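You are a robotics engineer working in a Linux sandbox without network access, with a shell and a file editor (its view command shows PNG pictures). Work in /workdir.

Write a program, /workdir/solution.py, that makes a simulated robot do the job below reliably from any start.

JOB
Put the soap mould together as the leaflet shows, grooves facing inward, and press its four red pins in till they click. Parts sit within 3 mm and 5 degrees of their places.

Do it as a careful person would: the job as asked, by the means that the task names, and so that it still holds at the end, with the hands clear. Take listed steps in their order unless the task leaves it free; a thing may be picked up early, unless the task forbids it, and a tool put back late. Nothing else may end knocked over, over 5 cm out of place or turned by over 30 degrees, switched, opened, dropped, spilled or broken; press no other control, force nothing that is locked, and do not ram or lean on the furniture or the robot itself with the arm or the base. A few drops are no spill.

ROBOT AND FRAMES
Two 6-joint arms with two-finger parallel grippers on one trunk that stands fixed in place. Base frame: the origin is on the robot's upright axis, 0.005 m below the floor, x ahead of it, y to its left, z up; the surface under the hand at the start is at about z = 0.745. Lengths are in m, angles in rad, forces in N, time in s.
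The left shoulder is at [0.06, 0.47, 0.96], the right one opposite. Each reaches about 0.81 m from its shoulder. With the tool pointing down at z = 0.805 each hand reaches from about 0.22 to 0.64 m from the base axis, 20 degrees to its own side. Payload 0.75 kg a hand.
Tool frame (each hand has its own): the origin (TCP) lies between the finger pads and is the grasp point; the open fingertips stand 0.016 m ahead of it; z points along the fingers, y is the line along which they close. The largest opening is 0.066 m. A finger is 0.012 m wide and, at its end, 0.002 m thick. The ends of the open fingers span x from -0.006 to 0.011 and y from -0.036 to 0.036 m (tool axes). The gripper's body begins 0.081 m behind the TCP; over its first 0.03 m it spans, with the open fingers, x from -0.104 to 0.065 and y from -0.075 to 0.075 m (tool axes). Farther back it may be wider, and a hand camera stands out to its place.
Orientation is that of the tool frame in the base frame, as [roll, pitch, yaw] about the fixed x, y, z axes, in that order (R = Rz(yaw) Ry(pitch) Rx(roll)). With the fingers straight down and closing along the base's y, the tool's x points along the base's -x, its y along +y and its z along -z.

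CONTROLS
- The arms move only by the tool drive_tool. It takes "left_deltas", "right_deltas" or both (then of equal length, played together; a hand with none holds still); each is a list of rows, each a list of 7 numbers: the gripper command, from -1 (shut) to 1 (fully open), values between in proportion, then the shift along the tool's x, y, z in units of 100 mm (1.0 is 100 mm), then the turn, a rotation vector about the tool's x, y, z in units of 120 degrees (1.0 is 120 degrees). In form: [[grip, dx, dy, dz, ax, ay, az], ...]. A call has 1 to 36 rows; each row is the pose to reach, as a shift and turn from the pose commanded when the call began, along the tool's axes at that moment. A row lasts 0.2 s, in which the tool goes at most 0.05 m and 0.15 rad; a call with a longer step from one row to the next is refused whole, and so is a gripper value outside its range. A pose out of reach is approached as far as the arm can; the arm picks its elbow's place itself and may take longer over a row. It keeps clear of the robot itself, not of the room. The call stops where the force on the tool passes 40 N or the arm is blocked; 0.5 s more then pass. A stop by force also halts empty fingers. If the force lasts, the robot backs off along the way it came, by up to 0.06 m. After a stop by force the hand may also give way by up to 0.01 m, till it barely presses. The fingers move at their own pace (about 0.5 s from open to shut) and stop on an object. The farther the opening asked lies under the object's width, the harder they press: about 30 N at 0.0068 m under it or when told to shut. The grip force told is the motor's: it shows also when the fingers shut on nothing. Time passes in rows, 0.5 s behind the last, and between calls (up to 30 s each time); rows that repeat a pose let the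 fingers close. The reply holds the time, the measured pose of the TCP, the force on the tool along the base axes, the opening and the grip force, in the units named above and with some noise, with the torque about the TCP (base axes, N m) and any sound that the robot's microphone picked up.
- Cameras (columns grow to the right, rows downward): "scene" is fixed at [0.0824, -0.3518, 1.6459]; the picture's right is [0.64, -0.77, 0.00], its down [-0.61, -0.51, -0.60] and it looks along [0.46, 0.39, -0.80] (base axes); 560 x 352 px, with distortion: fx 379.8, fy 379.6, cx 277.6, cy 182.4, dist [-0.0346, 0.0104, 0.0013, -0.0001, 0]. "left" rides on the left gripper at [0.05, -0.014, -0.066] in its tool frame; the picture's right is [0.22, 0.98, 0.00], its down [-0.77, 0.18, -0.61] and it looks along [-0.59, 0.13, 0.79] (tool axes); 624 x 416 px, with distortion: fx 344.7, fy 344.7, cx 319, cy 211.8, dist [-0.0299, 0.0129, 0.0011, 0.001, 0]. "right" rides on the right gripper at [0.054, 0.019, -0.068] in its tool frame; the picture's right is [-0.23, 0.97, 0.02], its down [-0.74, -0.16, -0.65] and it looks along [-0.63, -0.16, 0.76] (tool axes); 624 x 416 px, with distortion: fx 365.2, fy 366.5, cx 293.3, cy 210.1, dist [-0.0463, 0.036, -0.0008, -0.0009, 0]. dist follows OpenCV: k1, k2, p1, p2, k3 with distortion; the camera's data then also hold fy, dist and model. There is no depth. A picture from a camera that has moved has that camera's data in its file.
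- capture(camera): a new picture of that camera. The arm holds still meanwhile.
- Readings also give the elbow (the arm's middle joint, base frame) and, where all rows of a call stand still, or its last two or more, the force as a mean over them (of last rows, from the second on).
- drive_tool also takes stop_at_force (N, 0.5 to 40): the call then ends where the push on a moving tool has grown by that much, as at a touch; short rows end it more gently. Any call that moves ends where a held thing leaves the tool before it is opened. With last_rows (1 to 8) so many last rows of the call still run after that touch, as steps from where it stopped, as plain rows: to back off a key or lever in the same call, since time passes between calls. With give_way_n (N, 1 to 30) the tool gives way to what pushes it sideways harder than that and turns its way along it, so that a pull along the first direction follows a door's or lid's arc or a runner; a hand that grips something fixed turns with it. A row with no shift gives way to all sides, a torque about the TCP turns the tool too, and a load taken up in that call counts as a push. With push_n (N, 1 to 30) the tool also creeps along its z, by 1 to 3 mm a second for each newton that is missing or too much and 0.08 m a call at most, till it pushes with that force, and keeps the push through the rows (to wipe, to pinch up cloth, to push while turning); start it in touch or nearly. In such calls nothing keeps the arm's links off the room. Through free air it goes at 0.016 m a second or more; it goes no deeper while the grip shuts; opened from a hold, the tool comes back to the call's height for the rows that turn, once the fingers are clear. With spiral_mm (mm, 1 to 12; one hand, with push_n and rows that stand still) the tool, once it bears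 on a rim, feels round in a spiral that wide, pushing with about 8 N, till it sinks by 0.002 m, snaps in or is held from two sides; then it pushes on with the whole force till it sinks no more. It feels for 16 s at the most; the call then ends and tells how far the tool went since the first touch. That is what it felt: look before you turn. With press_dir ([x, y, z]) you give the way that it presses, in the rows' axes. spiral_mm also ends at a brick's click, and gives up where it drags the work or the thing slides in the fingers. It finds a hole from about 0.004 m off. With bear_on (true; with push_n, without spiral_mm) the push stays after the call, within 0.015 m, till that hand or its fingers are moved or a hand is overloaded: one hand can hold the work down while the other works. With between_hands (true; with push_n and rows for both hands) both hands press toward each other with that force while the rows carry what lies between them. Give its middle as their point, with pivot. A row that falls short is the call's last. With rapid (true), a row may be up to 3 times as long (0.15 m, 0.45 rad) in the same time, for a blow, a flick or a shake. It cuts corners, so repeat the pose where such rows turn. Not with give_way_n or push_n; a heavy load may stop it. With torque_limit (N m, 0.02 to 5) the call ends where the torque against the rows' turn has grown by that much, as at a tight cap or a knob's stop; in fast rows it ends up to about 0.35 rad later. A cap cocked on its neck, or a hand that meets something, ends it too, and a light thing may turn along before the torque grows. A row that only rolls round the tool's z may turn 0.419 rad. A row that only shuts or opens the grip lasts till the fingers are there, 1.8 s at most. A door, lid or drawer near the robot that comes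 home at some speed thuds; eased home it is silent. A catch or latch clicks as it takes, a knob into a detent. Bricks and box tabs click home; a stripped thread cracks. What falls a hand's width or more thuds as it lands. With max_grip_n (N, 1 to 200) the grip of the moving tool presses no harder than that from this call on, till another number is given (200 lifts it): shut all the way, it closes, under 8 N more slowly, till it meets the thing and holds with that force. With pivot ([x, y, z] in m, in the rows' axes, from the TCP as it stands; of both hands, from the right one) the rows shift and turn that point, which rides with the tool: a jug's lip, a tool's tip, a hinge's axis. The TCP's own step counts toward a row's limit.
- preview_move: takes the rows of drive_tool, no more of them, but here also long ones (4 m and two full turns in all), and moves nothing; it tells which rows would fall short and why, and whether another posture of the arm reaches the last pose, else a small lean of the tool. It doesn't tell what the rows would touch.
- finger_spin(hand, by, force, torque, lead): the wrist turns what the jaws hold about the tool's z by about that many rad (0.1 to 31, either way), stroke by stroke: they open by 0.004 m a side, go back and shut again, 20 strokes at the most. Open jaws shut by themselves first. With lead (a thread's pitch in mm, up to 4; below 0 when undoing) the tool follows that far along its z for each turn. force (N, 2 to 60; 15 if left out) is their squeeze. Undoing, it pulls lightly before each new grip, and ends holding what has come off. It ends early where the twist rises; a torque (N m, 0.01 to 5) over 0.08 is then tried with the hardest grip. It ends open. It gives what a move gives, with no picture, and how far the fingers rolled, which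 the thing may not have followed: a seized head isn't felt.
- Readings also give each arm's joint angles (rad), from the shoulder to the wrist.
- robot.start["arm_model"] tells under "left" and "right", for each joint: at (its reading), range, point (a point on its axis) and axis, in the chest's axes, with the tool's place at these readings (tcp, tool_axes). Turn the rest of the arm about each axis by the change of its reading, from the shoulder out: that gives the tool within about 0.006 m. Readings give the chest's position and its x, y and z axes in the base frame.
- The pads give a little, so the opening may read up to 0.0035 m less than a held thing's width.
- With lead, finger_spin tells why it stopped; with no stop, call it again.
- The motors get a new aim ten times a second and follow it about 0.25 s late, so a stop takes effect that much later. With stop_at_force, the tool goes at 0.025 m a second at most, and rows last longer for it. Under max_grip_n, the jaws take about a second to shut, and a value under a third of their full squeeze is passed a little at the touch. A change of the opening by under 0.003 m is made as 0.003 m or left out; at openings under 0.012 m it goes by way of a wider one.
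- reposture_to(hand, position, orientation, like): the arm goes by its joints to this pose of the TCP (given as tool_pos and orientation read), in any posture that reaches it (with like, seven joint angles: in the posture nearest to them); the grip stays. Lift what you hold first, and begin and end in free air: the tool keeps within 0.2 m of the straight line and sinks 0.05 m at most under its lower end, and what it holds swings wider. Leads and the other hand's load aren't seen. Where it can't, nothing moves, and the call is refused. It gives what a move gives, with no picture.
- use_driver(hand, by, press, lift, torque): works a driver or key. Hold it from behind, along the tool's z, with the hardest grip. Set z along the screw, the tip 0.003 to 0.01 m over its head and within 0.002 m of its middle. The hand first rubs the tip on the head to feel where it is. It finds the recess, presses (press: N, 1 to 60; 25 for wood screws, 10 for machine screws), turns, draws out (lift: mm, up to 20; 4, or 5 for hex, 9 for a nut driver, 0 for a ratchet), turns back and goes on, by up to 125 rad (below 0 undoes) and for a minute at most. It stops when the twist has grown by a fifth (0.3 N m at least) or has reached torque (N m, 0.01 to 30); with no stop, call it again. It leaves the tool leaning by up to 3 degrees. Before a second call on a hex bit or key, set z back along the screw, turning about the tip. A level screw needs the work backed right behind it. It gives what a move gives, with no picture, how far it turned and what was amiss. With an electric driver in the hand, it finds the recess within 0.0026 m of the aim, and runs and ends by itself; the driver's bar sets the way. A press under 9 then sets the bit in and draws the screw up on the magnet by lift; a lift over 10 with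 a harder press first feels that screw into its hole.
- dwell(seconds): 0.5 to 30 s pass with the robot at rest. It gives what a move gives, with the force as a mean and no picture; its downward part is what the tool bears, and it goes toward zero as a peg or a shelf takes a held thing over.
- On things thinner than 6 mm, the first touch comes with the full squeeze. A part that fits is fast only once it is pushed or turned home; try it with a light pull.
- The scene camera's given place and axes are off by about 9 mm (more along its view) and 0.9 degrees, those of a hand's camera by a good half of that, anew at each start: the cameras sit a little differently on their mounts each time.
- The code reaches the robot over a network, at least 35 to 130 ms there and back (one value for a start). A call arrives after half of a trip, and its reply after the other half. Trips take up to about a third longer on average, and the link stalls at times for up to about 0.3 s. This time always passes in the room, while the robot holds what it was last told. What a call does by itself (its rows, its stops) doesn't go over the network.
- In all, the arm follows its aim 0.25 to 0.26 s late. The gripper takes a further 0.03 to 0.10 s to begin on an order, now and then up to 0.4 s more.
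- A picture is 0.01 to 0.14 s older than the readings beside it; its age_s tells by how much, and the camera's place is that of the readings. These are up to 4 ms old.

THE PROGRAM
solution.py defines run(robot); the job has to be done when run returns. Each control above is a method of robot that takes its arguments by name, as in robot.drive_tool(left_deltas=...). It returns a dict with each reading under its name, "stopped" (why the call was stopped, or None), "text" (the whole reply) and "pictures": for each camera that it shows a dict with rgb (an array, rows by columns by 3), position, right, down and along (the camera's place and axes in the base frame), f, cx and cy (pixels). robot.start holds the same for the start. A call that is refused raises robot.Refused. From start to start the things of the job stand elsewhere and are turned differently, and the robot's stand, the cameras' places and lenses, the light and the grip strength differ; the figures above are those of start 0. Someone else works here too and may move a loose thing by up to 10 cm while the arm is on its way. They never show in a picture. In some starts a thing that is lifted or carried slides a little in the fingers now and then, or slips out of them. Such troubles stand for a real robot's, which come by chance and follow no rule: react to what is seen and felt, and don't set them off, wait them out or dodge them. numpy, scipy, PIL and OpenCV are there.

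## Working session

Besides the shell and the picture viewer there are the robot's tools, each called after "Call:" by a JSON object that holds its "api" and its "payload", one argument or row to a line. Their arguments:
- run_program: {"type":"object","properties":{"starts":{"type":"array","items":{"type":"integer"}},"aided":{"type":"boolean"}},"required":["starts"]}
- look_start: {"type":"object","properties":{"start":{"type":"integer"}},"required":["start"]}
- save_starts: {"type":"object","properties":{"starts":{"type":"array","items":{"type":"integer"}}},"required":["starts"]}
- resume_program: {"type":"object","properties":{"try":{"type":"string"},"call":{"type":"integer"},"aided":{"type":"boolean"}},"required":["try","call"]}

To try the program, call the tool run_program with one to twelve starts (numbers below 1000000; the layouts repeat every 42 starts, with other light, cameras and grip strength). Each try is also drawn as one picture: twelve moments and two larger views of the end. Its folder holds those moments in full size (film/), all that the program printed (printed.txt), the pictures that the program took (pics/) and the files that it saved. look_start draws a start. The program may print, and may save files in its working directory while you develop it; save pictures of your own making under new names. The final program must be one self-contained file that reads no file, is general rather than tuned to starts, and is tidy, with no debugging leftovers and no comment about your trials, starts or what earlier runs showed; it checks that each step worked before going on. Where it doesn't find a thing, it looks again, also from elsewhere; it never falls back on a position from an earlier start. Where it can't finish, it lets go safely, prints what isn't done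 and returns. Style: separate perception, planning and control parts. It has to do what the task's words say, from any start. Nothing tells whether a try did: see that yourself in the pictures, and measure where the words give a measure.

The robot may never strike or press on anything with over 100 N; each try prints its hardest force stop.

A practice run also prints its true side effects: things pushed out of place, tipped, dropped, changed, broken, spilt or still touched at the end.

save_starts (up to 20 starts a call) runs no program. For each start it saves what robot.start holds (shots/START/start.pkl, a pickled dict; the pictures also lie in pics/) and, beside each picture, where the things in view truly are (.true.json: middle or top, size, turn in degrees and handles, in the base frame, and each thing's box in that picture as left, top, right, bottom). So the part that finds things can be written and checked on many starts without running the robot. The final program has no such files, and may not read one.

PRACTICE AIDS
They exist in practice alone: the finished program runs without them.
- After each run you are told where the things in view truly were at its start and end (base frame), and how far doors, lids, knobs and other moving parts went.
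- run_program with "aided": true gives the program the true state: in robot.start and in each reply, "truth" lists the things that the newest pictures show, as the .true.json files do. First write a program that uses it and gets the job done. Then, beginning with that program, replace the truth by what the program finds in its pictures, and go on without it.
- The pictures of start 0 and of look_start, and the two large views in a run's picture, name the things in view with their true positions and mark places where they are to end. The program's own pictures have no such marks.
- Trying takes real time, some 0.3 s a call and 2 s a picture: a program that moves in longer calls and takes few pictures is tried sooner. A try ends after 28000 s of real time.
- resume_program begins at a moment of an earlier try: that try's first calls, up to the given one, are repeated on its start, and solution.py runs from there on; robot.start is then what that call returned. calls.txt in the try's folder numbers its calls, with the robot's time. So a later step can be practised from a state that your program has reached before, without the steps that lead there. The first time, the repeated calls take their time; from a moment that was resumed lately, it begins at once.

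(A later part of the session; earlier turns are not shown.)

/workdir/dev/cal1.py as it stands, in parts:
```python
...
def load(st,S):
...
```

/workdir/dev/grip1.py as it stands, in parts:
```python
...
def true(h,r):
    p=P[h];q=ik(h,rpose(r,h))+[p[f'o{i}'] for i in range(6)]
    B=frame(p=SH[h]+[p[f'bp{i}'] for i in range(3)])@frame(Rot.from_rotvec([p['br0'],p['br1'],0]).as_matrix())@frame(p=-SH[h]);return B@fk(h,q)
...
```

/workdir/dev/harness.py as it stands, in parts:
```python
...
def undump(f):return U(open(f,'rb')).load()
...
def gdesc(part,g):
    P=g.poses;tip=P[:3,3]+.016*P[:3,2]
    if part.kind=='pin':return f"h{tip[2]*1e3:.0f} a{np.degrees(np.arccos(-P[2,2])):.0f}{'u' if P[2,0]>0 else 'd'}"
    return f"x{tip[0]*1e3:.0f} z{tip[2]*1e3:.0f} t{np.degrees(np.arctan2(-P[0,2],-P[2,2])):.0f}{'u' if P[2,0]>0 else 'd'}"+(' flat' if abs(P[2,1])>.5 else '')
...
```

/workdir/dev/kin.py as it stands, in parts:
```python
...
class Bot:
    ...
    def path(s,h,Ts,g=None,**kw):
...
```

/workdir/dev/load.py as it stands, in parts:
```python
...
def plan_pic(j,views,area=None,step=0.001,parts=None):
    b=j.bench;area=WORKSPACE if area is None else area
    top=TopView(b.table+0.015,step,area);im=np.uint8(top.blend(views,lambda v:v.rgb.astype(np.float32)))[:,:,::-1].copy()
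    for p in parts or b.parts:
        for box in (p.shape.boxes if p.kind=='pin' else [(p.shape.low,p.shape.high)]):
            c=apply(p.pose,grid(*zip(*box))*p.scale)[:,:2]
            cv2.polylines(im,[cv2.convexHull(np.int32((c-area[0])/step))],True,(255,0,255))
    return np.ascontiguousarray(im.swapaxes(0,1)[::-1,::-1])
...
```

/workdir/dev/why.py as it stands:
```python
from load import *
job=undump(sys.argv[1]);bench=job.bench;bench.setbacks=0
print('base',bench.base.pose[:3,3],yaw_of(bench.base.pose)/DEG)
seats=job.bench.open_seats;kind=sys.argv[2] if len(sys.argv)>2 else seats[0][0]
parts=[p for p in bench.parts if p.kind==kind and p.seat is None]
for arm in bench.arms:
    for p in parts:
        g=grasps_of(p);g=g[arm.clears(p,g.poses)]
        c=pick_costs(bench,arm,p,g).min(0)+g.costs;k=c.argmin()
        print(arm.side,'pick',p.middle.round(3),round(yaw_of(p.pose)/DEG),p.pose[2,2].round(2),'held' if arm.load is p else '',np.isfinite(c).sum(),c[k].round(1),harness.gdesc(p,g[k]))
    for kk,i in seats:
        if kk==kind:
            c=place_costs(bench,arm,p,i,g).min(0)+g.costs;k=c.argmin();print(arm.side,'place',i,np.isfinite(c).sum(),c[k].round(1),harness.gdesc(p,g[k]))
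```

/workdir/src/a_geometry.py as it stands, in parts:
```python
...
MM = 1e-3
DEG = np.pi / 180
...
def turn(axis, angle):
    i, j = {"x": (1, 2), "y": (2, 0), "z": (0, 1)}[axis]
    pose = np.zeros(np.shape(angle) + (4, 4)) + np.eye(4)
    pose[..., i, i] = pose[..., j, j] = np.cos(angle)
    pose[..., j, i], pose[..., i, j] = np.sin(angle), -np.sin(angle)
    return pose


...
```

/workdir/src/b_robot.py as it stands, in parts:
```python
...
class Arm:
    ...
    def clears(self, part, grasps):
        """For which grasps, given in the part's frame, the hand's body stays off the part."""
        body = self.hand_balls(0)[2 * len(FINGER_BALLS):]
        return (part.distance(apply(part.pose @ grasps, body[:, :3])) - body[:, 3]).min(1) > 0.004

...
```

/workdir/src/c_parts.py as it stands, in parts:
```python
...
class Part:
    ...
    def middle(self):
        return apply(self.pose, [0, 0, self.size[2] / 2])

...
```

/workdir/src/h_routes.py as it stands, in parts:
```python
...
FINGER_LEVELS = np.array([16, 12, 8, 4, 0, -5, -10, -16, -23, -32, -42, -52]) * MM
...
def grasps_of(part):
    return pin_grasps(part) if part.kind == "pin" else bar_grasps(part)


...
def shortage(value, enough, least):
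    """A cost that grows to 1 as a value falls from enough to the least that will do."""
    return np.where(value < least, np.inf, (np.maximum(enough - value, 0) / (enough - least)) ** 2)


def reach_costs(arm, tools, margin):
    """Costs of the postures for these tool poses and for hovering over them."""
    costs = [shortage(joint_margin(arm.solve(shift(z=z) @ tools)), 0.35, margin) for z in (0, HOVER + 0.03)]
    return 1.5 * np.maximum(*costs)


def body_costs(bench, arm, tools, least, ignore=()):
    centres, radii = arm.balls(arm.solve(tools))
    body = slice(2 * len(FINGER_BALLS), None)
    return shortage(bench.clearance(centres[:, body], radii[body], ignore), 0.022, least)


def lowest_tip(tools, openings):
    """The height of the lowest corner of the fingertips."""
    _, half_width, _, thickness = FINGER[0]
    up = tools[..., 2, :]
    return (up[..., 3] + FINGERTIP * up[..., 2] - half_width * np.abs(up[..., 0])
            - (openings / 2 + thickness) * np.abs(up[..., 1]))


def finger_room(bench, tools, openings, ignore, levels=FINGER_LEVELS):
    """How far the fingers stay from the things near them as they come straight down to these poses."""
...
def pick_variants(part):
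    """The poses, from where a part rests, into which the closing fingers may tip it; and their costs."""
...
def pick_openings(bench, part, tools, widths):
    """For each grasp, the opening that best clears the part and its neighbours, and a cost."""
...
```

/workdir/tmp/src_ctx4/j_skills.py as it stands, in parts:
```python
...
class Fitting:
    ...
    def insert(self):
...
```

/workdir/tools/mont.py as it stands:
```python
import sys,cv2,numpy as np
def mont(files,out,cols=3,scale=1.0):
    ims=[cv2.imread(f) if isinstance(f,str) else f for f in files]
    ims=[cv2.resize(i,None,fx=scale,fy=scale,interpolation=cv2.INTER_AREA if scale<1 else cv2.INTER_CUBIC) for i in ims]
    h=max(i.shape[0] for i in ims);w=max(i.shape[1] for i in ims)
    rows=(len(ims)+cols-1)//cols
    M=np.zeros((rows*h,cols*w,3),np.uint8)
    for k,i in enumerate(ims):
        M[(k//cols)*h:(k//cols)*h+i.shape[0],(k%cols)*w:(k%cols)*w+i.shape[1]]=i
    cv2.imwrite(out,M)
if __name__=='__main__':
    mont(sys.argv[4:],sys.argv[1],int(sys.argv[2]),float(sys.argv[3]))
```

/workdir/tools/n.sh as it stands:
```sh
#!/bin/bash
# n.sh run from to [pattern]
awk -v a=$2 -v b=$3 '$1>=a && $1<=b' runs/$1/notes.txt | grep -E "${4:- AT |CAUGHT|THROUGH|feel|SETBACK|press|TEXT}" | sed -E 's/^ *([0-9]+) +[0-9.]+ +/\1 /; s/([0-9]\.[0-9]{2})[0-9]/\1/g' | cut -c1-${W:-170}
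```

```bash
cd /workdir && export OPENBLAS_NUM_THREADS=1; W=190 tools/n.sh 024_start14 95 150 | head -50; ls runs/024_start6/ | grep -v watch | tail -30; W=190 tools/n.sh 024_start6 510 670 'STOCK|costs|SETBACK'
```

```text
96 AT 3.95 [4.2 1.4 12.7 4.2 2.5 14.1 3.9 2.4 13.4] push -1.16
103 AT 3.95 [-0.5 0.5 4.2 -0.5 0.8 7.1 -0.9 1.0 5.6] push -2.48
110 AT 3.95 [-0.7 -1.0 6.1 -0.7 -1.4 5.8 -0.7 -1.0 5.9] push -5.42
116 AT 3.95 [0.4 0.1 7.5 0.4 0.4 8.4 0.2 0.1 8.0] push -5.83
120 AT 3.95 [0.2 0.2 0.2 0.2 1.2 -0.2 0.3 0.6 -0.0] push -4.88
120 THROUGH long wall 0 (3.9, 'base') attempt 0
122 AT 3.95 [0.2 -0.5 0.2 0.2 0.4 -0.2 0.2 -0.1 0.0] push -4.88
129 AT 3.95 [-0.6 0.9 1.0 -0.6 0.2 0.9 -0.6 1.0 0.9] push -2.71
136 AT 3.95 [-0.3 0.6 5.4 -0.3 1.1 4.8 -0.3 0.8 5.1] push -0.58
143 AT 3.95 [-0.4 -0.8 3.7 -0.4 -0.6 3.7 -0.4 -1.1 3.8] push 0.41
k_0126_part.pkl
k_0128_part.pkl
k_0175_placed.pkl
k_0177_part.pkl
k_0179_part.pkl
k_0242_placed.pkl
k_0244_part.pkl
k_0246_part.pkl
k_0258_hold.pkl
k_0315_placed.pkl
k_0317_part.pkl
k_0319_part.pkl
k_0355_placed.pkl
k_0376_part.pkl
k_0378_part.pkl
k_0419_placed.pkl
k_0434_part.pkl
k_0436_part.pkl
k_0447_hold.pkl
k_0499_placed.pkl
k_0548_stock.pkl
k_0578_stock.pkl
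k_0608_stock.pkl
k_0638_stock.pkl
k_0668_stock.pkl
notes.txt
pics
printed.txt
rec.pkl
solution.py
518 costs [999.0]
518 SETBACK there is no way to put in a pin
548 STOCK 18 []
578 STOCK 18 []
578 costs [999.0]
578 SETBACK there is no way to put in a pin
608 STOCK 18 []
638 STOCK 18 []
638 costs [999.0]
638 SETBACK there is no way to put in a pin
668 STOCK 18 []
668 costs [999.0]
668 SETBACK there is no way to put in a pin
```

```bash
cd /workdir && export OPENBLAS_NUM_THREADS=1; W=190 tools/n.sh 024_start14 120 150 '.' | head -70; ls runs/024_start6/ | grep ck | tail; cat dev/load.py
```

```text
120 load 0.66 0.66 [0.2 -0.0 -0.3 -1.2 1.5 -0.3] 14.80
120 mould 0.70 [-0.0 0.1 0.8]
120 AT 3.95 [0.2 0.2 0.2 0.2 1.2 -0.2 0.3 0.6 -0.0] push -4.88
120 THROUGH long wall 0 (3.9, 'base') attempt 0
122 load 0.66 0.66 [0.1 -0.0 -0.4 0.3 0.1 -0.1] 14.80
122 mould 0.70 [-0.0 0.1 0.6]
122 AT 3.95 [0.2 -0.5 0.2 0.2 0.4 -0.2 0.2 -0.1 0.0] push -4.88
122 settle [-0.2 0.4 0.8 -0.2 -0.6 1.2] -4.88
122 settle [-0.2 0.4 0.8 -0.2 -0.6 1.2] -4.88
122 turn [-1.2 0.0 -16.2 2.3 8.8 2.7] 2
123 settle [-0.5 2.5 -5.2 -0.5 2.4 -5.2] -3.73
123 shift [-4.9 -3.6 -3.9] [0.1 0.3 -0.1 0.1 -0.4 -0.2 0.1 -0.3 -0.0]
124 settle [1.8 0.7 -0.8 1.8 0.6 -0.2] -5.91
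124 turn [1.7 0.0 -3.1 6.9 10.2 -5.1] 2
125 settle [-0.0 -1.2 -3.8 -0.0 -0.5 -5.4] -2.60
125 shift [-0.6 1.7 -11.5] [0.2 0.1 0.3 0.2 -0.1 -0.1 0.1 -0.4 0.0]
126 settle [1.2 0.6 -0.1 1.2 0.3 0.3] -1.96
126 shift [2.1 2.7 2.2] [0.2 -0.9 0.2 0.2 0.9 0.2 0.1 -0.3 0.0]
127 settle [0.6 -0.7 0.1 0.6 -0.4 0.3] -2.71
129 load 0.67 0.67 [0.3 -0.1 -0.4 -1.0 -0.2 1.2] 14.80
129 mould 0.70 [-0.0 0.0 0.4]
129 AT 3.95 [-0.6 0.9 1.0 -0.6 0.2 0.9 -0.6 1.0 0.9] push -2.71
129 settle [0.6 -0.9 -0.1 0.6 -0.2 0.0] -2.71
129 settle [0.6 -0.9 -0.1 0.6 -0.2 0.0] -2.71
129 turn [1.3 -1.9 -3.1 2.3 -2.3 -10.5] 2
130 settle [-0.5 1.6 -0.8 -0.5 1.3 -0.1] -3.04
130 turn [-1.7 11.1 -17.8 -5.7 21.6 -1.5] 1
131 settle [-1.4 -0.2 -1.1 -1.4 -0.7 -1.8] -0.31
131 turn [0.0 1.3 -5.5 -4.0 -2.3 9.0] 2
132 settle [2.3 2.6 -6.2 2.3 3.0 -3.0] -0.96
132 turn [-0.0 0.2 3.1 9.2 6.3 -11.2] 2
133 settle [0.1 2.3 -4.3 0.1 2.7 -3.9] -2.12
133 turn [-0.0 0.8 0.0 -9.2 1.3 3.0] 2
134 settle [0.2 -0.0 -4.7 0.2 -0.6 -3.8] -0.58
136 load 0.64 0.64 [0.2 0.0 -0.1 -1.4 -0.8 -1.0] 14.80
136 mould 0.69 [-0.0 0.0 0.7]
136 AT 3.95 [-0.3 0.6 5.4 -0.3 1.1 4.8 -0.3 0.8 5.1] push -0.58
136 settle [0.3 -0.1 -4.4 0.3 -0.6 -3.9] -0.58
136 settle [0.3 -0.1 -4.4 0.3 -0.6 -3.9] -0.58
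136 shift [3.4 0.4 1.3] [-0.0 -0.1 0.2 -0.0 -0.0 -0.4 0.0 0.4 -0.0]
137 settle [1.0 1.1 -3.7 1.0 1.1 -3.5] -0.34
137 shift [0.2 0.3 -0.3] [0.0 -0.1 0.4 0.0 -0.2 -0.2 0.1 0.3 0.0]
138 settle [0.7 1.5 -3.6 0.7 1.2 -3.5] -0.28
138 shift [-0.0 0.0 -0.1] [0.1 0.1 0.3 0.1 -0.3 -0.2 0.1 0.3 0.0]
139 settle [0.7 1.5 -3.6 0.7 1.2 -3.5] -0.50
139 shift [-0.0 0.0 -0.1] [0.1 0.1 0.2 0.1 -0.3 -0.2 0.1 0.3 0.0]
140 settle [0.6 1.2 -2.5 0.6 0.9 -2.4] 0.16
140 shift [-0.3 -0.5 -0.4] [0.2 0.2 0.3 0.2 -0.1 -0.1 0.1 0.3 0.0]
141 settle [0.6 1.2 -2.5 0.6 0.9 -2.4] 0.41
143 load 0.65 0.65 [0.1 -0.0 -0.3 -0.8 0.2 -0.2] 14.80
143 mould 0.71 [-0.0 -0.0 0.2]
143 AT 3.95 [-0.4 -0.8 3.7 -0.4 -0.6 3.7 -0.4 -1.1 3.8] push 0.41
143 shift [0.3 0.1 -0.5] [-0.2 0.2 0.2 -0.2 -0.1 -0.4 0.0 0.4 -0.0]
144 shift [-0.2 -0.3 -0.6] [-0.3 0.3 0.4 -0.3 -0.1 -0.3 -0.0 0.4 0.0]
145 shift [0.1 0.0 -0.2] [-0.5 0.4 0.4 -0.5 -0.0 -0.3 -0.1 0.5 0.0]
146 shift [-0.1 -0.6 -0.8] [-0.5 0.3 0.4 -0.5 -0.0 -0.4 -0.1 0.5 0.0]
150 CRASH Traceback (most recent call last):
150 END cpu 39.11 real 344.94
ck_0638_setback.pkl
ck_0638_step7.pkl
ck_0668_setback.pkl
ck_0668_step7.pkl
k_0081_stock.pkl
k_0548_stock.pkl
k_0578_stock.pkl
k_0608_stock.pkl
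k_0638_stock.pkl
k_0668_stock.pkl
import sys,pickle,glob,time,os;sys.path[:0]=['/workdir/dev','/workdir/tools']
from mont import mont
for _f in sorted(glob.glob('/workdir/src/[a-z]_*.py')):exec(compile(open(_f).read(),_f,'exec'))
np.set_printoptions(linewidth=200,suppress=True,precision=2)
import harness
from harness import note,draw,checkpoint,keep,undump,dump,records
harness.G=globals()
NAMES={'long mould wall':'long wall','short mould wall':'short wall','long divider':'long divider','short divider':'short divider','locking pin':'pin','pin block':'block','divider holder':'holder','mould base':'base','soap mould leaflet':'leaflet'}
SHAPES["guard"]=Shape().add_solid((1000,200,260),"white")
def truth_of(d,upto=1e9):
    T={}
    for c,n,kw,r in records(d):
        if c>upto:break
        for t in r.get('truth') or []:
            if not any(k[0]==t['name'] and length(np.subtract(k[1],t['centre']))<.004 for k in T):T[(t['name'],tuple(t['centre']))]=t
    return list(T.values())
def true_parts(d,base):
    T=truth_of(d);b=[t for t in T if t['name']=='mould base'][0]
    f=lambda t:shift(*t['centre'][:2],t['foot_top_z'][0])@turn('z',t['yaw']*DEG)
    M=base.pose@inverse(f(b));out=[]
    for t in T:
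        p=Part(NAMES[t['name']],M@f(t),base.scale);p.t=t;p.c=apply(M,t['centre']);out.append(p)
    return out
def surveys():
    for f in sorted(glob.glob('/workdir/runs/0*_*/ck_*survey.pkl')):
        j=undump(f)
        if len(j.cal)>10:yield os.path.dirname(f),j
class Friction:pass
Part.checked=False
def plan_pic(j,views,area=None,step=0.001,parts=None):
    b=j.bench;area=WORKSPACE if area is None else area
    top=TopView(b.table+0.015,step,area);im=np.uint8(top.blend(views,lambda v:v.rgb.astype(np.float32)))[:,:,::-1].copy()
    for p in parts or b.parts:
        for box in (p.shape.boxes if p.kind=='pin' else [(p.shape.low,p.shape.high)]):
            c=apply(p.pose,grid(*zip(*box))*p.scale)[:,:2]
            cv2.polylines(im,[cv2.convexHull(np.int32((c-area[0])/step))],True,(255,0,255))
    return np.ascontiguousarray(im.swapaxes(0,1)[::-1,::-1])
Bench.setbacks=0;Bench.dice=np.random.default_rng(0)
def quiet():globals()['note']=lambda *a:0
Bench.fence=np.array([0.2,-0.98,0]),0.62
Arm.failures=0
```

```bash
cd /workdir && W=150 tools/n.sh 024_start0 280 420 ' AT |CAUGHT|THROUGH|feel|mould' | head -90
```

```text
282 mould 0.72 [-0.1 0.0 -0.3] [-0.7 0.1 -0.7 -2.1] [-0.2 -2.0 -0.2 0.1]
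282 AT 41.85 [0.2 -1.2 43.6 0.2 -0.8 45.1 -0.1 0.2 44.3] push 0.56
289 mould 0.72 [0.0 0.0 -0.1] [-0.6 0.2 -0.6 -2.1] [-0.1 -1.9 -0.1 0.1]
289 AT 41.85 [1.1 -1.1 41.1 1.1 -1.0 44.6 0.4 0.4 42.8] push -0.06
296 mould 0.73 [0.0 0.0 -0.1] [-0.5 0.2 -0.5 -2.0] [-0.1 -1.9 -0.1 0.1]
296 AT 41.85 [-0.9 -0.1 42.8 -0.9 -0.3 44.4 -1.2 1.2 43.6] push -3.52
299 mould 0.72 [-0.0 -0.1 -0.1] [-0.5 0.1 -0.5 -1.9] [-0.2 -1.9 -0.2 0.1]
299 AT 41.85 [1.5 -0.1 35.4 1.5 -0.0 37.5 1.0 1.4 36.5] push -6.25
299 THROUGH short wall 1 (41.8, 'long wall') attempt 0
304 mould 0.71 [-0.1 -0.1 -0.2] [-0.8 0.1 -0.8 -1.9] [-0.1 -1.9 -0.1 0.1]
304 AT 20.32 [0.5 -0.1 22.9 0.5 -0.0 22.3 0.6 1.0 22.6] push -3.15
311 mould 0.69 [0.0 0.1 1.3] [-0.6 0.2 -0.6 -0.7] [-0.2 -1.9 -0.2 0.1]
311 AT 20.32 [0.2 -0.7 7.2 -0.4 1.1 22.6 -3.2 0.9 14.8] push -1.31
311 CAUGHT short wall 1 (20.29999999999997, 'long wall') [7.2 22.6]
311 feel [1.4 -0.6 11.4] -1.31
312 feel [1.5 -0.6 11.4] -1.33
313 feel [1.9 -1.2 11.6] -1.67
314 feel [1.5 -1.1 9.1] 0.41
315 feel [-0.0 -0.5 9.5] 1.10
316 feel [-0.5 -0.2 9.2] 0.92
318 mould 0.70 [-0.0 -0.0 -0.9] [-0.7 0.0 -0.7 -1.6] [-0.2 -1.7 -0.2 0.1]
318 AT 20.32 [-1.1 -0.4 9.3 -1.7 2.0 25.2 -4.6 1.6 17.1] push 0.92
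318 CAUGHT short wall 1 (20.29999999999997, 'long wall') [9.3 25.2]
318 feel [-3.4 2.0 -2.9] 0.92
319 feel [-4.6 2.7 -2.5] -1.04
320 feel [-4.4 2.5 -0.5] -0.51
321 feel [-3.7 2.3 -0.1] -1.03
322 feel [-3.0 2.4 -0.2] -0.80
323 feel [-2.0 2.0 -0.1] -1.51
324 feel [-1.1 1.4 0.4] -1.92
325 feel [-1.1 1.3 0.5] -2.73
328 mould 0.69 [-0.0 0.2 1.4] [-0.5 0.2 -0.5 -0.2] [-0.3 -1.7 -0.3 0.1]
328 AT 20.32 [0.5 -0.4 7.1 -0.1 0.9 22.5 -2.9 0.4 14.6] push -3.65
331 mould 0.69 [-0.0 0.3 1.5] [0.4 0.6 0.4 0.2] [-0.7 -2.1 -0.7 0.1]
331 AT 20.32 [-0.9 1.2 34.8 -0.9 0.3 34.8 -0.9 0.7 34.8] push -5.64
339 mould 0.69 [-0.2 0.0 0.6] [0.7 0.8 0.7 0.3] [-0.9 -2.7 -0.9 0.2]
339 AT 20.32 [0.4 0.4 25.4 0.4 -0.3 23.7 0.8 -0.3 24.5] push -0.75
346 mould 0.70 [-0.2 -0.2 -0.2] [0.6 0.8 0.6 -0.0] [-0.7 -2.8 -0.7 0.3]
346 AT 20.32 [-1.5 0.7 27.2 -1.5 1.1 26.1 -1.3 0.6 26.7] push -1.14
353 mould 0.72 [-0.1 -0.1 0.1] [0.6 0.7 0.6 -0.1] [-0.5 -2.8 -0.5 0.3]
353 AT 20.32 [-1.5 0.7 27.2 -1.5 0.8 26.1 -1.3 0.5 26.7] push 0.05
360 mould 0.71 [-0.0 -0.0 0.1] [0.5 0.7 0.5 -0.2] [-0.3 -2.8 -0.4 0.3]
360 AT 20.32 [-1.5 0.7 27.2 -1.5 0.6 26.1 -1.3 0.4 26.6] push -0.33
367 mould 0.60 [0.1 0.2 0.5] [0.7 0.7 0.7 0.6] [-0.5 -2.8 -0.5 0.3]
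367 AT 20.32 [0.1 -0.5 11.6 -0.1 0.9 22.1 -2.1 0.2 16.8] push -0.56
367 CAUGHT short wall 1 (20.29999999999997, 'long wall') [11.6 22.1]
367 feel [-1.3 0.9 -0.3] -0.56
368 feel [-1.2 0.9 -0.3] -2.09
369 feel [-1.3 0.9 -0.1] -1.71
370 feel [-1.1 0.7 0.0] -2.68
371 feel [-1.0 0.5 0.1] -2.64
372 feel [-0.3 -0.3 -0.1] -3.72
373 feel [0.4 -1.0 0.1] -3.33
375 mould 0.52 [-0.0 0.4 3.1] [1.5 0.8 1.5 1.2] [-0.4 -2.8 -0.4 0.3]
375 AT 20.32 [0.3 -0.2 12.1 0.1 -1.4 22.2 -1.8 -0.9 17.1] push -3.33
375 CAUGHT short wall 1 (20.29999999999997, 'long wall') [12.1 22.2]
375 feel [1.5 -1.1 7.1] -3.33
376 feel [1.5 -1.2 7.1] -2.75
377 feel [1.7 -1.5 7.1] -2.12
378 feel [2.8 -3.3 6.6] -0.80
379 feel [2.8 -3.2 6.7] -0.96
380 feel [2.7 -3.4 6.8] 0.73
381 feel [2.5 -3.3 7.6] -0.40
382 feel [2.1 -2.4 10.0] 1.52
385 mould 0.68 [-0.3 0.3 2.6] [2.0 0.7 2.0 1.4] [-0.5 -2.8 -0.5 0.3]
385 AT 20.32 [0.3 0.0 8.6 -0.2 -0.9 22.2 -2.7 -0.0 15.3] push -0.48
388 mould 0.65 [-0.3 -0.2 -0.9] [1.2 0.5 1.2 1.3] [-0.1 -2.7 -0.2 0.2]
388 AT 20.32 [-1.0 0.2 35.3 -1.0 1.6 34.7 -0.9 0.7 35.0] push -7.42
396 mould 0.69 [-0.2 0.1 -0.5] [0.9 0.1 0.9 0.4] [-0.2 -2.9 -0.2 0.3]
396 AT 20.32 [-1.6 1.2 28.0 -1.6 1.7 24.4 -0.9 0.7 26.2] push 0.81
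403 mould 0.70 [-0.5 -0.0 0.4] [0.6 -0.0 0.6 -0.2] [-0.1 -3.1 -0.2 0.3]
403 AT 20.32 [-1.4 0.7 29.6 -1.4 1.3 28.4 -1.2 0.4 29.0] push 0.83
409 mould 0.72 [-0.3 0.2 1.4] [0.8 0.0 0.8 -0.8] [-0.2 -3.3 -0.3 0.3]
409 AT 20.32 [-0.1 0.2 22.6 -0.1 -0.5 21.3 0.1 -0.7 21.9] push -1.58
412 mould 0.73 [-0.1 0.1 0.6] [0.9 -0.1 0.9 -1.3] [-0.3 -3.2 -0.3 0.3]
412 AT 20.32 [-0.1 0.5 20.7 -0.1 -0.6 21.4 -0.3 -0.6 21.1] push 3.56
412 CAUGHT short wall 1 (20.29999999999997, 'long wall') [20.7 21.4]
412 feel [2.1 0.0 -0.5] 3.56
413 feel [2.0 0.0 -0.6] 4.62
414 feel [2.0 0.0 -0.6] 5.14
415 feel [1.9 0.0 -0.7] 3.54
416 feel [1.7 0.0 -0.7] 4.00
417 feel [0.6 0.5 -0.5] 1.91
418 feel [-0.9 0.7 -0.4] 3.22
420 mould 0.43 [-0.1 -0.1 0.2] [0.5 -0.3 0.5 -1.8] [-0.3 -3.2 -0.3 0.3]
420 AT 20.32 [-2.7 0.1 20.7 -2.7 -0.1 21.4 -2.8 -0.4 21.1] push 3.22
420 CAUGHT short wall 1 (20.29999999999997, 'long wall') [20.7 21.4]
420 feel [-5.2 -0.1 -0.7] 3.22
```

```bash
cd /workdir && export OPENBLAS_NUM_THREADS=1; python dev/why.py runs/024_start6/ck_0668_setback.pkl pin; cat > tmp/p.py <<'E'
import sys;sys.path.insert(0,'dev')
from load import *
job=undump('runs/024_start6/ck_0668_setback.pkl');b=job.bench
for p in b.parts:
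    if p.seat is None:print(p.kind,p.middle.round(3),p.pose[:3,2].round(2),p.pose[:3,0].round(2),round(p.quality,2))
E
python tmp/p.py
```

```text
base [ 0.41 -0.06  0.73] -100.77696647748003
left pick [ 0.21 -0.01  0.74] 69 0.12  0 inf h55 a0d
left place 0 40 0.1 h55 a25d
right pick [ 0.21 -0.01  0.74] 69 0.12  0 inf h55 a0d
right place 0 24 0.6 h56 a40u
base [ 0.41 -0.06  0.74] [0. 0. 1.] [-0.19 -0.98  0.  ] 1.0
leaflet [ 0.76 -0.04  0.87] [0.54 0.09 0.84] [ 0.17 -0.98  0.  ] 1.0
long divider [ 0.38 -0.3   0.76] [-0.01 -0.    1.  ] [-0.73  0.69 -0.  ] 0.71
long divider [ 0.4  -0.28  0.76] [-0.  0.  1.] [-0.73  0.69 -0.  ] 0.7
short divider [ 0.3  -0.39  0.76] [0. 0. 1.] [-0.73  0.69  0.  ] 0.64
short divider [ 0.32 -0.36  0.76] [-0.   -0.01  1.  ] [-0.72  0.69  0.  ] 0.59
short divider [ 0.36 -0.32  0.76] [0.   0.01 1.  ] [-0.73  0.69 -0.  ] 0.56
short divider [ 0.34 -0.34  0.76] [-0. -0.  1.] [-0.73  0.69 -0.  ] 0.56
holder [ 0.35 -0.33  0.74] [0. 0. 1.] [-0.69 -0.73  0.  ] 1.0
block [ 0.25 -0.03  0.75] [ 0.98 -0.19  0.  ] [0.19 0.98 0.  ] 0.48
pin [ 0.21 -0.01  0.74] [0.35 0.93 0.12] [ 0.04  0.11 -0.99] 0.58
```

```bash
cd /workdir && export OPENBLAS_NUM_THREADS=1; cat > tmp/p.py <<'E'
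import sys;sys.path.insert(0,'dev')
from load import *
job=undump('runs/024_start6/ck_0668_setback.pkl');bench=job.bench
part=[p for p in bench.loose if p.kind=='pin'][0]
print(part.pose[:3,3],part.top,bench.table)
for arm in bench.arms:
    grasps=grasps_of(part);grasps=grasps[arm.clears(part,grasps.poses)]
    variants, extras = pick_variants(part)
    for variant in variants:
        tools = part.pose @ variant @ grasps.poses
        a=reach_costs(arm, tools, 0.1) + shortage(-np.abs(tools[:, 2, 1]), -0.1, -0.75)
        b=a+3 * shortage(lowest_tip(tools, grasps.widths + 0.008) - bench.table, 0.001, -0.0045)
        c=b+body_costs(bench, arm, tools, 0.005)
        d=b+pick_openings(bench, part, tools, grasps.widths)[1]
        print(arm.side,[int(np.isfinite(v).sum()) for v in (a,b,c,d,c+d)])
views,b=undump('runs/024_start6/k_0668_stock.pkl')
im=plan_pic(job,views,area=np.array([[0.1,-0.2],[0.45,0.2]]),step=0.0005)
cv2.imwrite('tmp/a.png',im)
E
python tmp/p.py
```

```text
[ 0.2  -0.04  0.73] [0.22 0.02 0.74] 0.7323196353877288
left [56, 56, 0, 22, 0]
left [30, 30, 0, 6, 0]
left [56, 56, 11, 4, 0]
left [14, 12, 0, 0, 0]
left [52, 34, 0, 0, 0]
left [28, 5, 0, 0, 0]
left [46, 4, 0, 0, 0]
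right [11, 11, 0, 9, 0]
right [19, 19, 0, 7, 0]
right [14, 14, 1, 6, 0]
right [30, 24, 0, 0, 0]
right [26, 22, 0, 0, 0]
right [28, 8, 0, 0, 0]
right [28, 8, 0, 0, 0]
```

View /workdir/tmp/a.png

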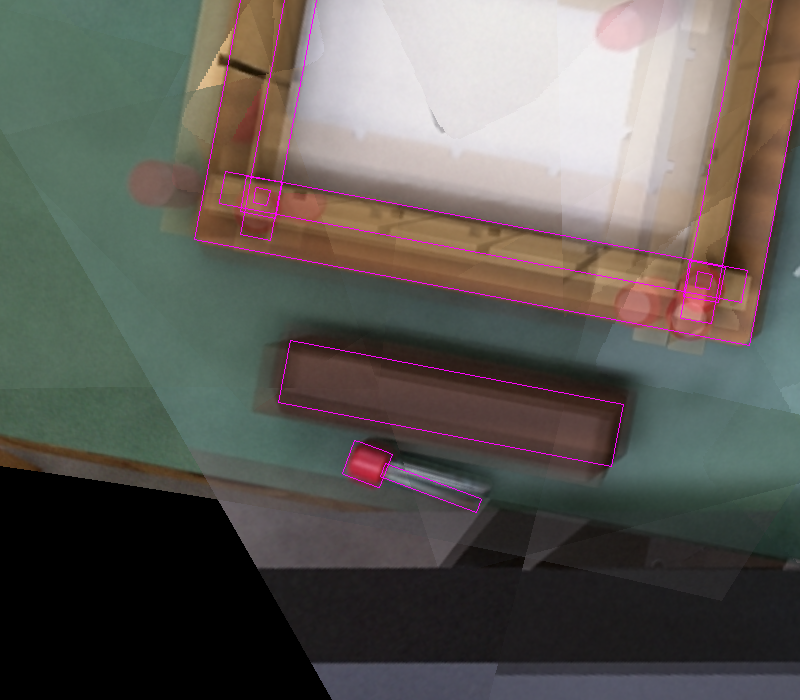

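```bash
cd /workdir && export OPENBLAS_NUM_THREADS=1; cat > tmp/p.py <<'E'
import sys;sys.path.insert(0,'dev')
from load import *
job=undump('runs/024_start6/ck_0668_setback.pkl');bench=job.bench
part=[p for p in bench.loose if p.kind=='pin'][0]
for arm in bench.arms:
    grasps=grasps_of(part);grasps=grasps[arm.clears(part,grasps.poses)]
    for lean in (8,11,15,20):
        variant=turn("z", np.arctan2(part.pose[2, 1], part.pose[2, 0]) + lean*DEG)
        tools = part.pose @ variant @ grasps.poses
        a=reach_costs(arm, tools, 0.1) + shortage(-np.abs(tools[:, 2, 1]), -0.1, -0.75)
        b=a+3 * shortage(lowest_tip(tools, grasps.widths + 0.008) - bench.table, 0.001, -0.0045)
        c=b+body_costs(bench, arm, tools, 0.005)
        for k in np.nonzero(np.isfinite(c))[0]:
            o=grasps.widths[k:k+1]+.005
            print(arm.side,lean,harness.gdesc(part,grasps[k]),c[k].round(1),finger_room(bench,tools[k:k+1],o,[part],FINGER_LEVELS[:1])/MM,finger_room(bench,tools[k:k+1],o,[part])/MM)
E
python tmp/p.py
```

```text
left 8 h56 a48u 0.9 [8.98] [-11.65]
left 8 h56 a48d 0.9 [8.98] [-11.65]
left 11 h56 a48u 1.2 [9.48] [-12.27]
left 11 h56 a48d 1.4 [9.48] [-12.27]
left 11 h57 a54u 0.9 [9.32] [-9.41]
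left 11 h57 a54d 0.8 [9.32] [-9.41]
left 11 h57 a60u 1.0 [9.15] [-9.1]
left 11 h57 a60d 0.9 [9.15] [-9.1]
left 15 h57 a54u 1.2 [9.97] [-11.46]
left 15 h57 a54d 1.4 [9.97] [-11.46]
left 15 h57 a60u 0.9 [9.85] [-9.71]
left 15 h57 a60d 0.9 [9.85] [-9.71]
left 15 h58 a72u 0.8 [9.43] [-7.45]
left 15 h58 a72d 0.8 [9.43] [-7.45]
left 15 h29 a40u 2.4 [19.43] [-12.12]
left 15 h29 a48u 1.9 [19.69] [-7.91]
left 15 h29 a48d 1.9 [19.69] [-7.91]
left 15 h29 a54u 1.9 [19.88] [-6.87]
left 15 h29 a54d 1.9 [19.88] [-6.87]
left 20 h57 a60u 2.3 [10.6] [-10.73]
left 20 h58 a72u 1.4 [10.32] [-10.01]
left 20 h58 a72d 1.4 [10.32] [-10.01]
left 20 h59 a85u 0.9 [9.74] [-8.24]
left 20 h59 a85d 0.9 [9.74] [-8.24]
left 20 h29 a48u 2.4 [19.78] [-9.34]
left 20 h29 a48d 2.4 [19.78] [-9.34]
left 20 h29 a54u 2.2 [20.02] [-9.39]
left 20 h29 a54d 2.2 [20.02] [-9.39]
left 20 h30 a60u 1.9 [20.26] [-5.28]
left 20 h30 a60d 2.0 [20.26] [-5.28]
left 20 h30 a72u 1.3 [19.99] [-4.75]
left 20 h30 a72d 1.3 [19.99] [-4.75]
left 20 h19 a48u 3.4 [21.4] [-10.5]
left 20 h19 a48d 3.5 [21.4] [-10.5]
left 20 h20 a54u 3.1 [21.65] [-8.32]
left 20 h20 a54d 3.1 [21.65] [-8.32]
left 20 h20 a60u 2.8 [21.89] [-6.44]
left 20 h20 a60d 2.8 [21.89] [-6.44]
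left 20 h21 a72u 2.4 [21.61] [-5.]
left 20 h21 a72d 2.4 [21.61] [-5.]
right 15 h58 a72d 1.2 [9.43] [-7.45]
right 20 h58 a72d 2.0 [10.32] [-10.01]
right 20 h59 a85d 0.8 [9.74] [-8.24]
right 20 h30 a60d 3.3 [20.26] [-5.28]
right 20 h30 a72d 1.3 [19.99] [-4.75]
right 20 h20 a60d 3.7 [21.89] [-6.44]
right 20 h21 a72d 2.3 [21.61] [-5.]
```

```bash
cd /workdir && cat dev/t_route.py; ls shots; python - <<'E'
import json,glob,numpy as np
for s in sorted(glob.glob('shots/*'),key=lambda s:int(s.split('/')[1])):
    T={}
    for f in glob.glob(s+'/**/*.true.json',recursive=True):
        d=json.load(open(f))
        for t in (d if isinstance(d,list) else d.get('things',[])):
            T[(t['name'],tuple(np.round(t.get('centre',t.get('middle',[0,0,0])),3)))]=t
    b=[k[1] for k in T if k[0]=='pin block']
    print(s,'block',[tuple(map(float,x)) for x in b],'pins',[tuple(map(float,k[1])) for k in T if k[0]=='locking pin'])
E
```

```text
"""dry run of the routing on survey checkpoints"""
from load import *
quiet()
for f in sys.argv[1:]:
    job=undump(f);b=job.bench;t0=time.time();b.outline=find_outline(job.survey,b.table);b.fence=find_fence(b.outline)
    if job.survey and len(b.parts)<18:find_stock(job.survey,b)
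    b.home=b.base.pose
    for _ in range(3):
        p=plan_draw(b)
        if p:b.base.pose=drawn(b.base,p[2],p[3])
    out=[];R=None
    try:
        for _ in range(60):
            seats=job.bench.open_seats
            if not seats:break
            kind=seats[0][0]
            if not R or R.sample.kind!=kind:R=Router(b,kind);out.append('| '+kind[0]+kind.split()[-1][0])
            s=R.next_step([i for k,i in seats if k==kind]);arm=s.arm;part=s.part
            if s.action=='pick':arm.load,arm.hold,arm.opening=part,inverse(s.target.poses),s.target.widths-.001;out.append(f' {s.cost:.0f}{arm.side[0].upper()}')
            elif s.action=='hand over':
                plan_meeting(b,arm,s.target);o=b.other(arm);arm.load=None;o.load,o.hold,o.opening=part,inverse(s.target.poses),s.target.widths-.001;out.append('>')
            elif s.action=='put down':part.pose=s.target@arm.hold;arm.load=None;out.append('_')
            else:
                arm.load=None;part.seat=s.target;part.pose=b.seat_pose(kind,s.target);part.checked=True;out.append(str(s.target))
                if kind=='pin':plan_press(b,part)
    except Setback as e:out.append(' !! '+str(e))
    print(f.split('/')[1][4:],len(b.parts),f'{time.time()-t0:.0f}s',''.join(out),flush=True)
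0
1
10
11
12
13
14
15
16
17
18
19
2
3
4
5
6
7
8
9
shots/0 block [(0.356, 0.028, 0.761)] pins [(0.361, 0.232, 0.752), (0.392, -0.185, 0.752), (0.387, -0.024, 0.752), (0.393, -0.276, 0.752)]
shots/1 block [(0.368, 0.006, 0.753)] pins [(0.534, 0.355, 0.745), (0.359, -0.139, 0.745), (0.365, 0.128, 0.745), (0.383, -0.221, 0.745)]
shots/2 block [(0.299, 0.044, 0.764)] pins [(0.376, -0.151, 0.754), (0.245, 0.094, 0.754), (0.412, -0.169, 0.754), (0.383, 0.238, 0.754)]
shots/3 block [(0.363, -0.016, 0.761)] pins [(0.356, 0.192, 0.752), (0.387, 0.224, 0.752), (0.407, -0.258, 0.752), (0.405, -0.089, 0.752)]
shots/4 block [(0.329, 0.031, 0.759)] pins [(0.378, 0.099, 0.751), (0.319, -0.062, 0.751), (0.301, -0.146, 0.751), (0.348, -0.224, 0.751)]
shots/5 block [(0.336, -0.039, 0.759)] pins [(0.301, -0.061, 0.749), (0.399, 0.199, 0.749), (0.303, -0.163, 0.75), (0.309, -0.275, 0.75)]
shots/6 block [(0.248, -0.027, 0.75)] pins [(0.257, 0.098, 0.74), (0.199, -0.244, 0.74), (0.29, 0.183, 0.74), (0.209, -0.009, 0.74)]
shots/7 block [(0.313, 0.059, 0.765)] pins [(0.311, 0.294, 0.756), (0.313, 0.195, 0.756), (0.326, -0.039, 0.756), (0.369, -0.183, 0.756)]
shots/8 block [(0.29, 0.064, 0.753)] pins [(0.427, -0.09, 0.744), (0.351, -0.245, 0.744), (0.364, -0.185, 0.744)]
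shots/9 block [(0.347, -0.02, 0.765)] pins [(0.313, 0.02, 0.756), (0.321, 0.179, 0.756), (0.369, 0.084, 0.756), (0.333, -0.133, 0.756)]
shots/10 block [(0.287, 0.1, 0.766)] pins [(0.238, 0.296, 0.757), (0.284, 0.202, 0.757), (0.284, 0.26, 0.757), (0.269, 0.362, 0.757)]
shots/11 block [(0.321, 0.012, 0.756)] pins [(0.367, 0.109, 0.747), (0.334, -0.133, 0.747), (0.312, -0.222, 0.747), (0.37, -0.278, 0.747)]
shots/12 block [(0.269, 0.026, 0.755)] pins [(0.209, -0.046, 0.747), (0.456, 0.16, 0.747), (0.252, -0.126, 0.746), (0.237, -0.192, 0.747)]
shots/13 block [(0.35, 0.012, 0.757)] pins [(0.361, 0.203, 0.747), (0.363, -0.191, 0.747), (0.335, 0.116, 0.747), (0.311, -0.031, 0.747)]
shots/14 block [(0.355, 0.092, 0.757)] pins [(0.324, -0.043, 0.748), (0.417, -0.19, 0.748), (0.353, 0.329, 0.748), (0.363, 0.234, 0.748)]
shots/15 block [(0.27, -0.011, 0.754)] pins [(0.255, 0.066, 0.744), (0.428, 0.201, 0.744), (0.225, -0.271, 0.744), (0.298, 0.119, 0.744)]
shots/16 block [(0.329, -0.03, 0.763)] pins [(0.362, -0.037, 0.773), (0.337, 0.161, 0.754), (0.319, 0.099, 0.754), (0.353, -0.147, 0.754)]
shots/17 block [(0.302, -0.001, 0.747)] pins [(0.271, 0.146, 0.738), (0.333, -0.189, 0.738), (0.294, -0.116, 0.738), (0.476, 0.191, 0.738)]
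shots/18 block [(0.354, 0.039, 0.756)] pins [(0.355, -0.096, 0.746), (0.407, -0.202, 0.746), (0.348, -0.143, 0.746), (0.316, -0.008, 0.746)]
shots/19 block [(0.288, -0.034, 0.752)] pins [(0.259, 0.193, 0.743), (0.339, 0.36, 0.743), (0.325, 0.162, 0.743), (0.332, -0.317, 0.743)]
```

Call:
{"api": "save_starts", "payload": {
  "starts": [48,54,90,96]
}}

```text
shots/48: start.pkl, pics/000_scene.true.json, pics/000_right.true.json, pics/000_left.true.json
shots/54: start.pkl, pics/000_scene.true.json, pics/000_right.true.json, pics/000_left.true.json
shots/90: start.pkl, pics/000_scene.true.json, pics/000_right.true.json, pics/000_left.true.json
shots/96: start.pkl, pics/000_scene.true.json, pics/000_right.true.json, pics/000_left.true.json
```

```bash
cd /workdir && python - <<'E'
import json,glob,numpy as np
for s in (6,48,90,12,54,96):
    T={}
    for f in glob.glob(f'shots/{s}/**/*.true.json',recursive=True):
        d=json.load(open(f))
        for t in (d if isinstance(d,list) else d.get('things',[])):
            T[(t['name'],tuple(np.round(t.get('centre',t.get('middle',[0,0,0])),3)))]=t
    print(s,'base',[(tuple(map(float,k[1])),T[k]['yaw']) for k in T if k[0] in('mould base','pin block')],'\n   pins',[(tuple(map(float,k[1][:2])),T[k]['yaw']) for k in T if k[0]=='locking pin'])
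E
```

```text
6 base [((0.248, -0.027, 0.75), -101.0), ((0.41, -0.059, 0.743), -101.0)] 
   pins [((0.257, 0.098), -102.0), ((0.199, -0.244), -156.0), ((0.29, 0.183), -171.0), ((0.209, -0.009), -171.0)]
48 base [((0.41, -0.059, 0.743), -101.0), ((0.248, -0.027, 0.75), -101.0)] 
   pins [((0.29, 0.183), -171.0)]
90 base [((0.41, -0.059, 0.743), -101.0), ((0.248, -0.027, 0.75), -101.0)] 
   pins [((0.257, 0.098), -102.0), ((0.199, -0.245), -156.0), ((0.29, 0.183), -171.0), ((0.209, -0.009), -171.0)]
12 base [((0.269, 0.026, 0.755), -95.0), ((0.428, -0.024, 0.75), -103.0)] 
   pins [((0.209, -0.046), -24.0), ((0.456, 0.16), 140.0), ((0.252, -0.126), -113.0), ((0.237, -0.192), -42.0)]
54 base [((0.269, 0.026, 0.755), -95.0), ((0.428, -0.024, 0.75), -103.0)] 
   pins [((0.209, -0.046), -24.0), ((0.456, 0.161), 140.0), ((0.252, -0.126), -113.0), ((0.237, -0.192), -42.0)]
96 base [((0.269, 0.026, 0.755), -95.0)] 
   pins [((0.209, -0.046), -24.0), ((0.456, 0.16), 140.0), ((0.252, -0.126), -113.0), ((0.237, -0.192), -42.0)]
```

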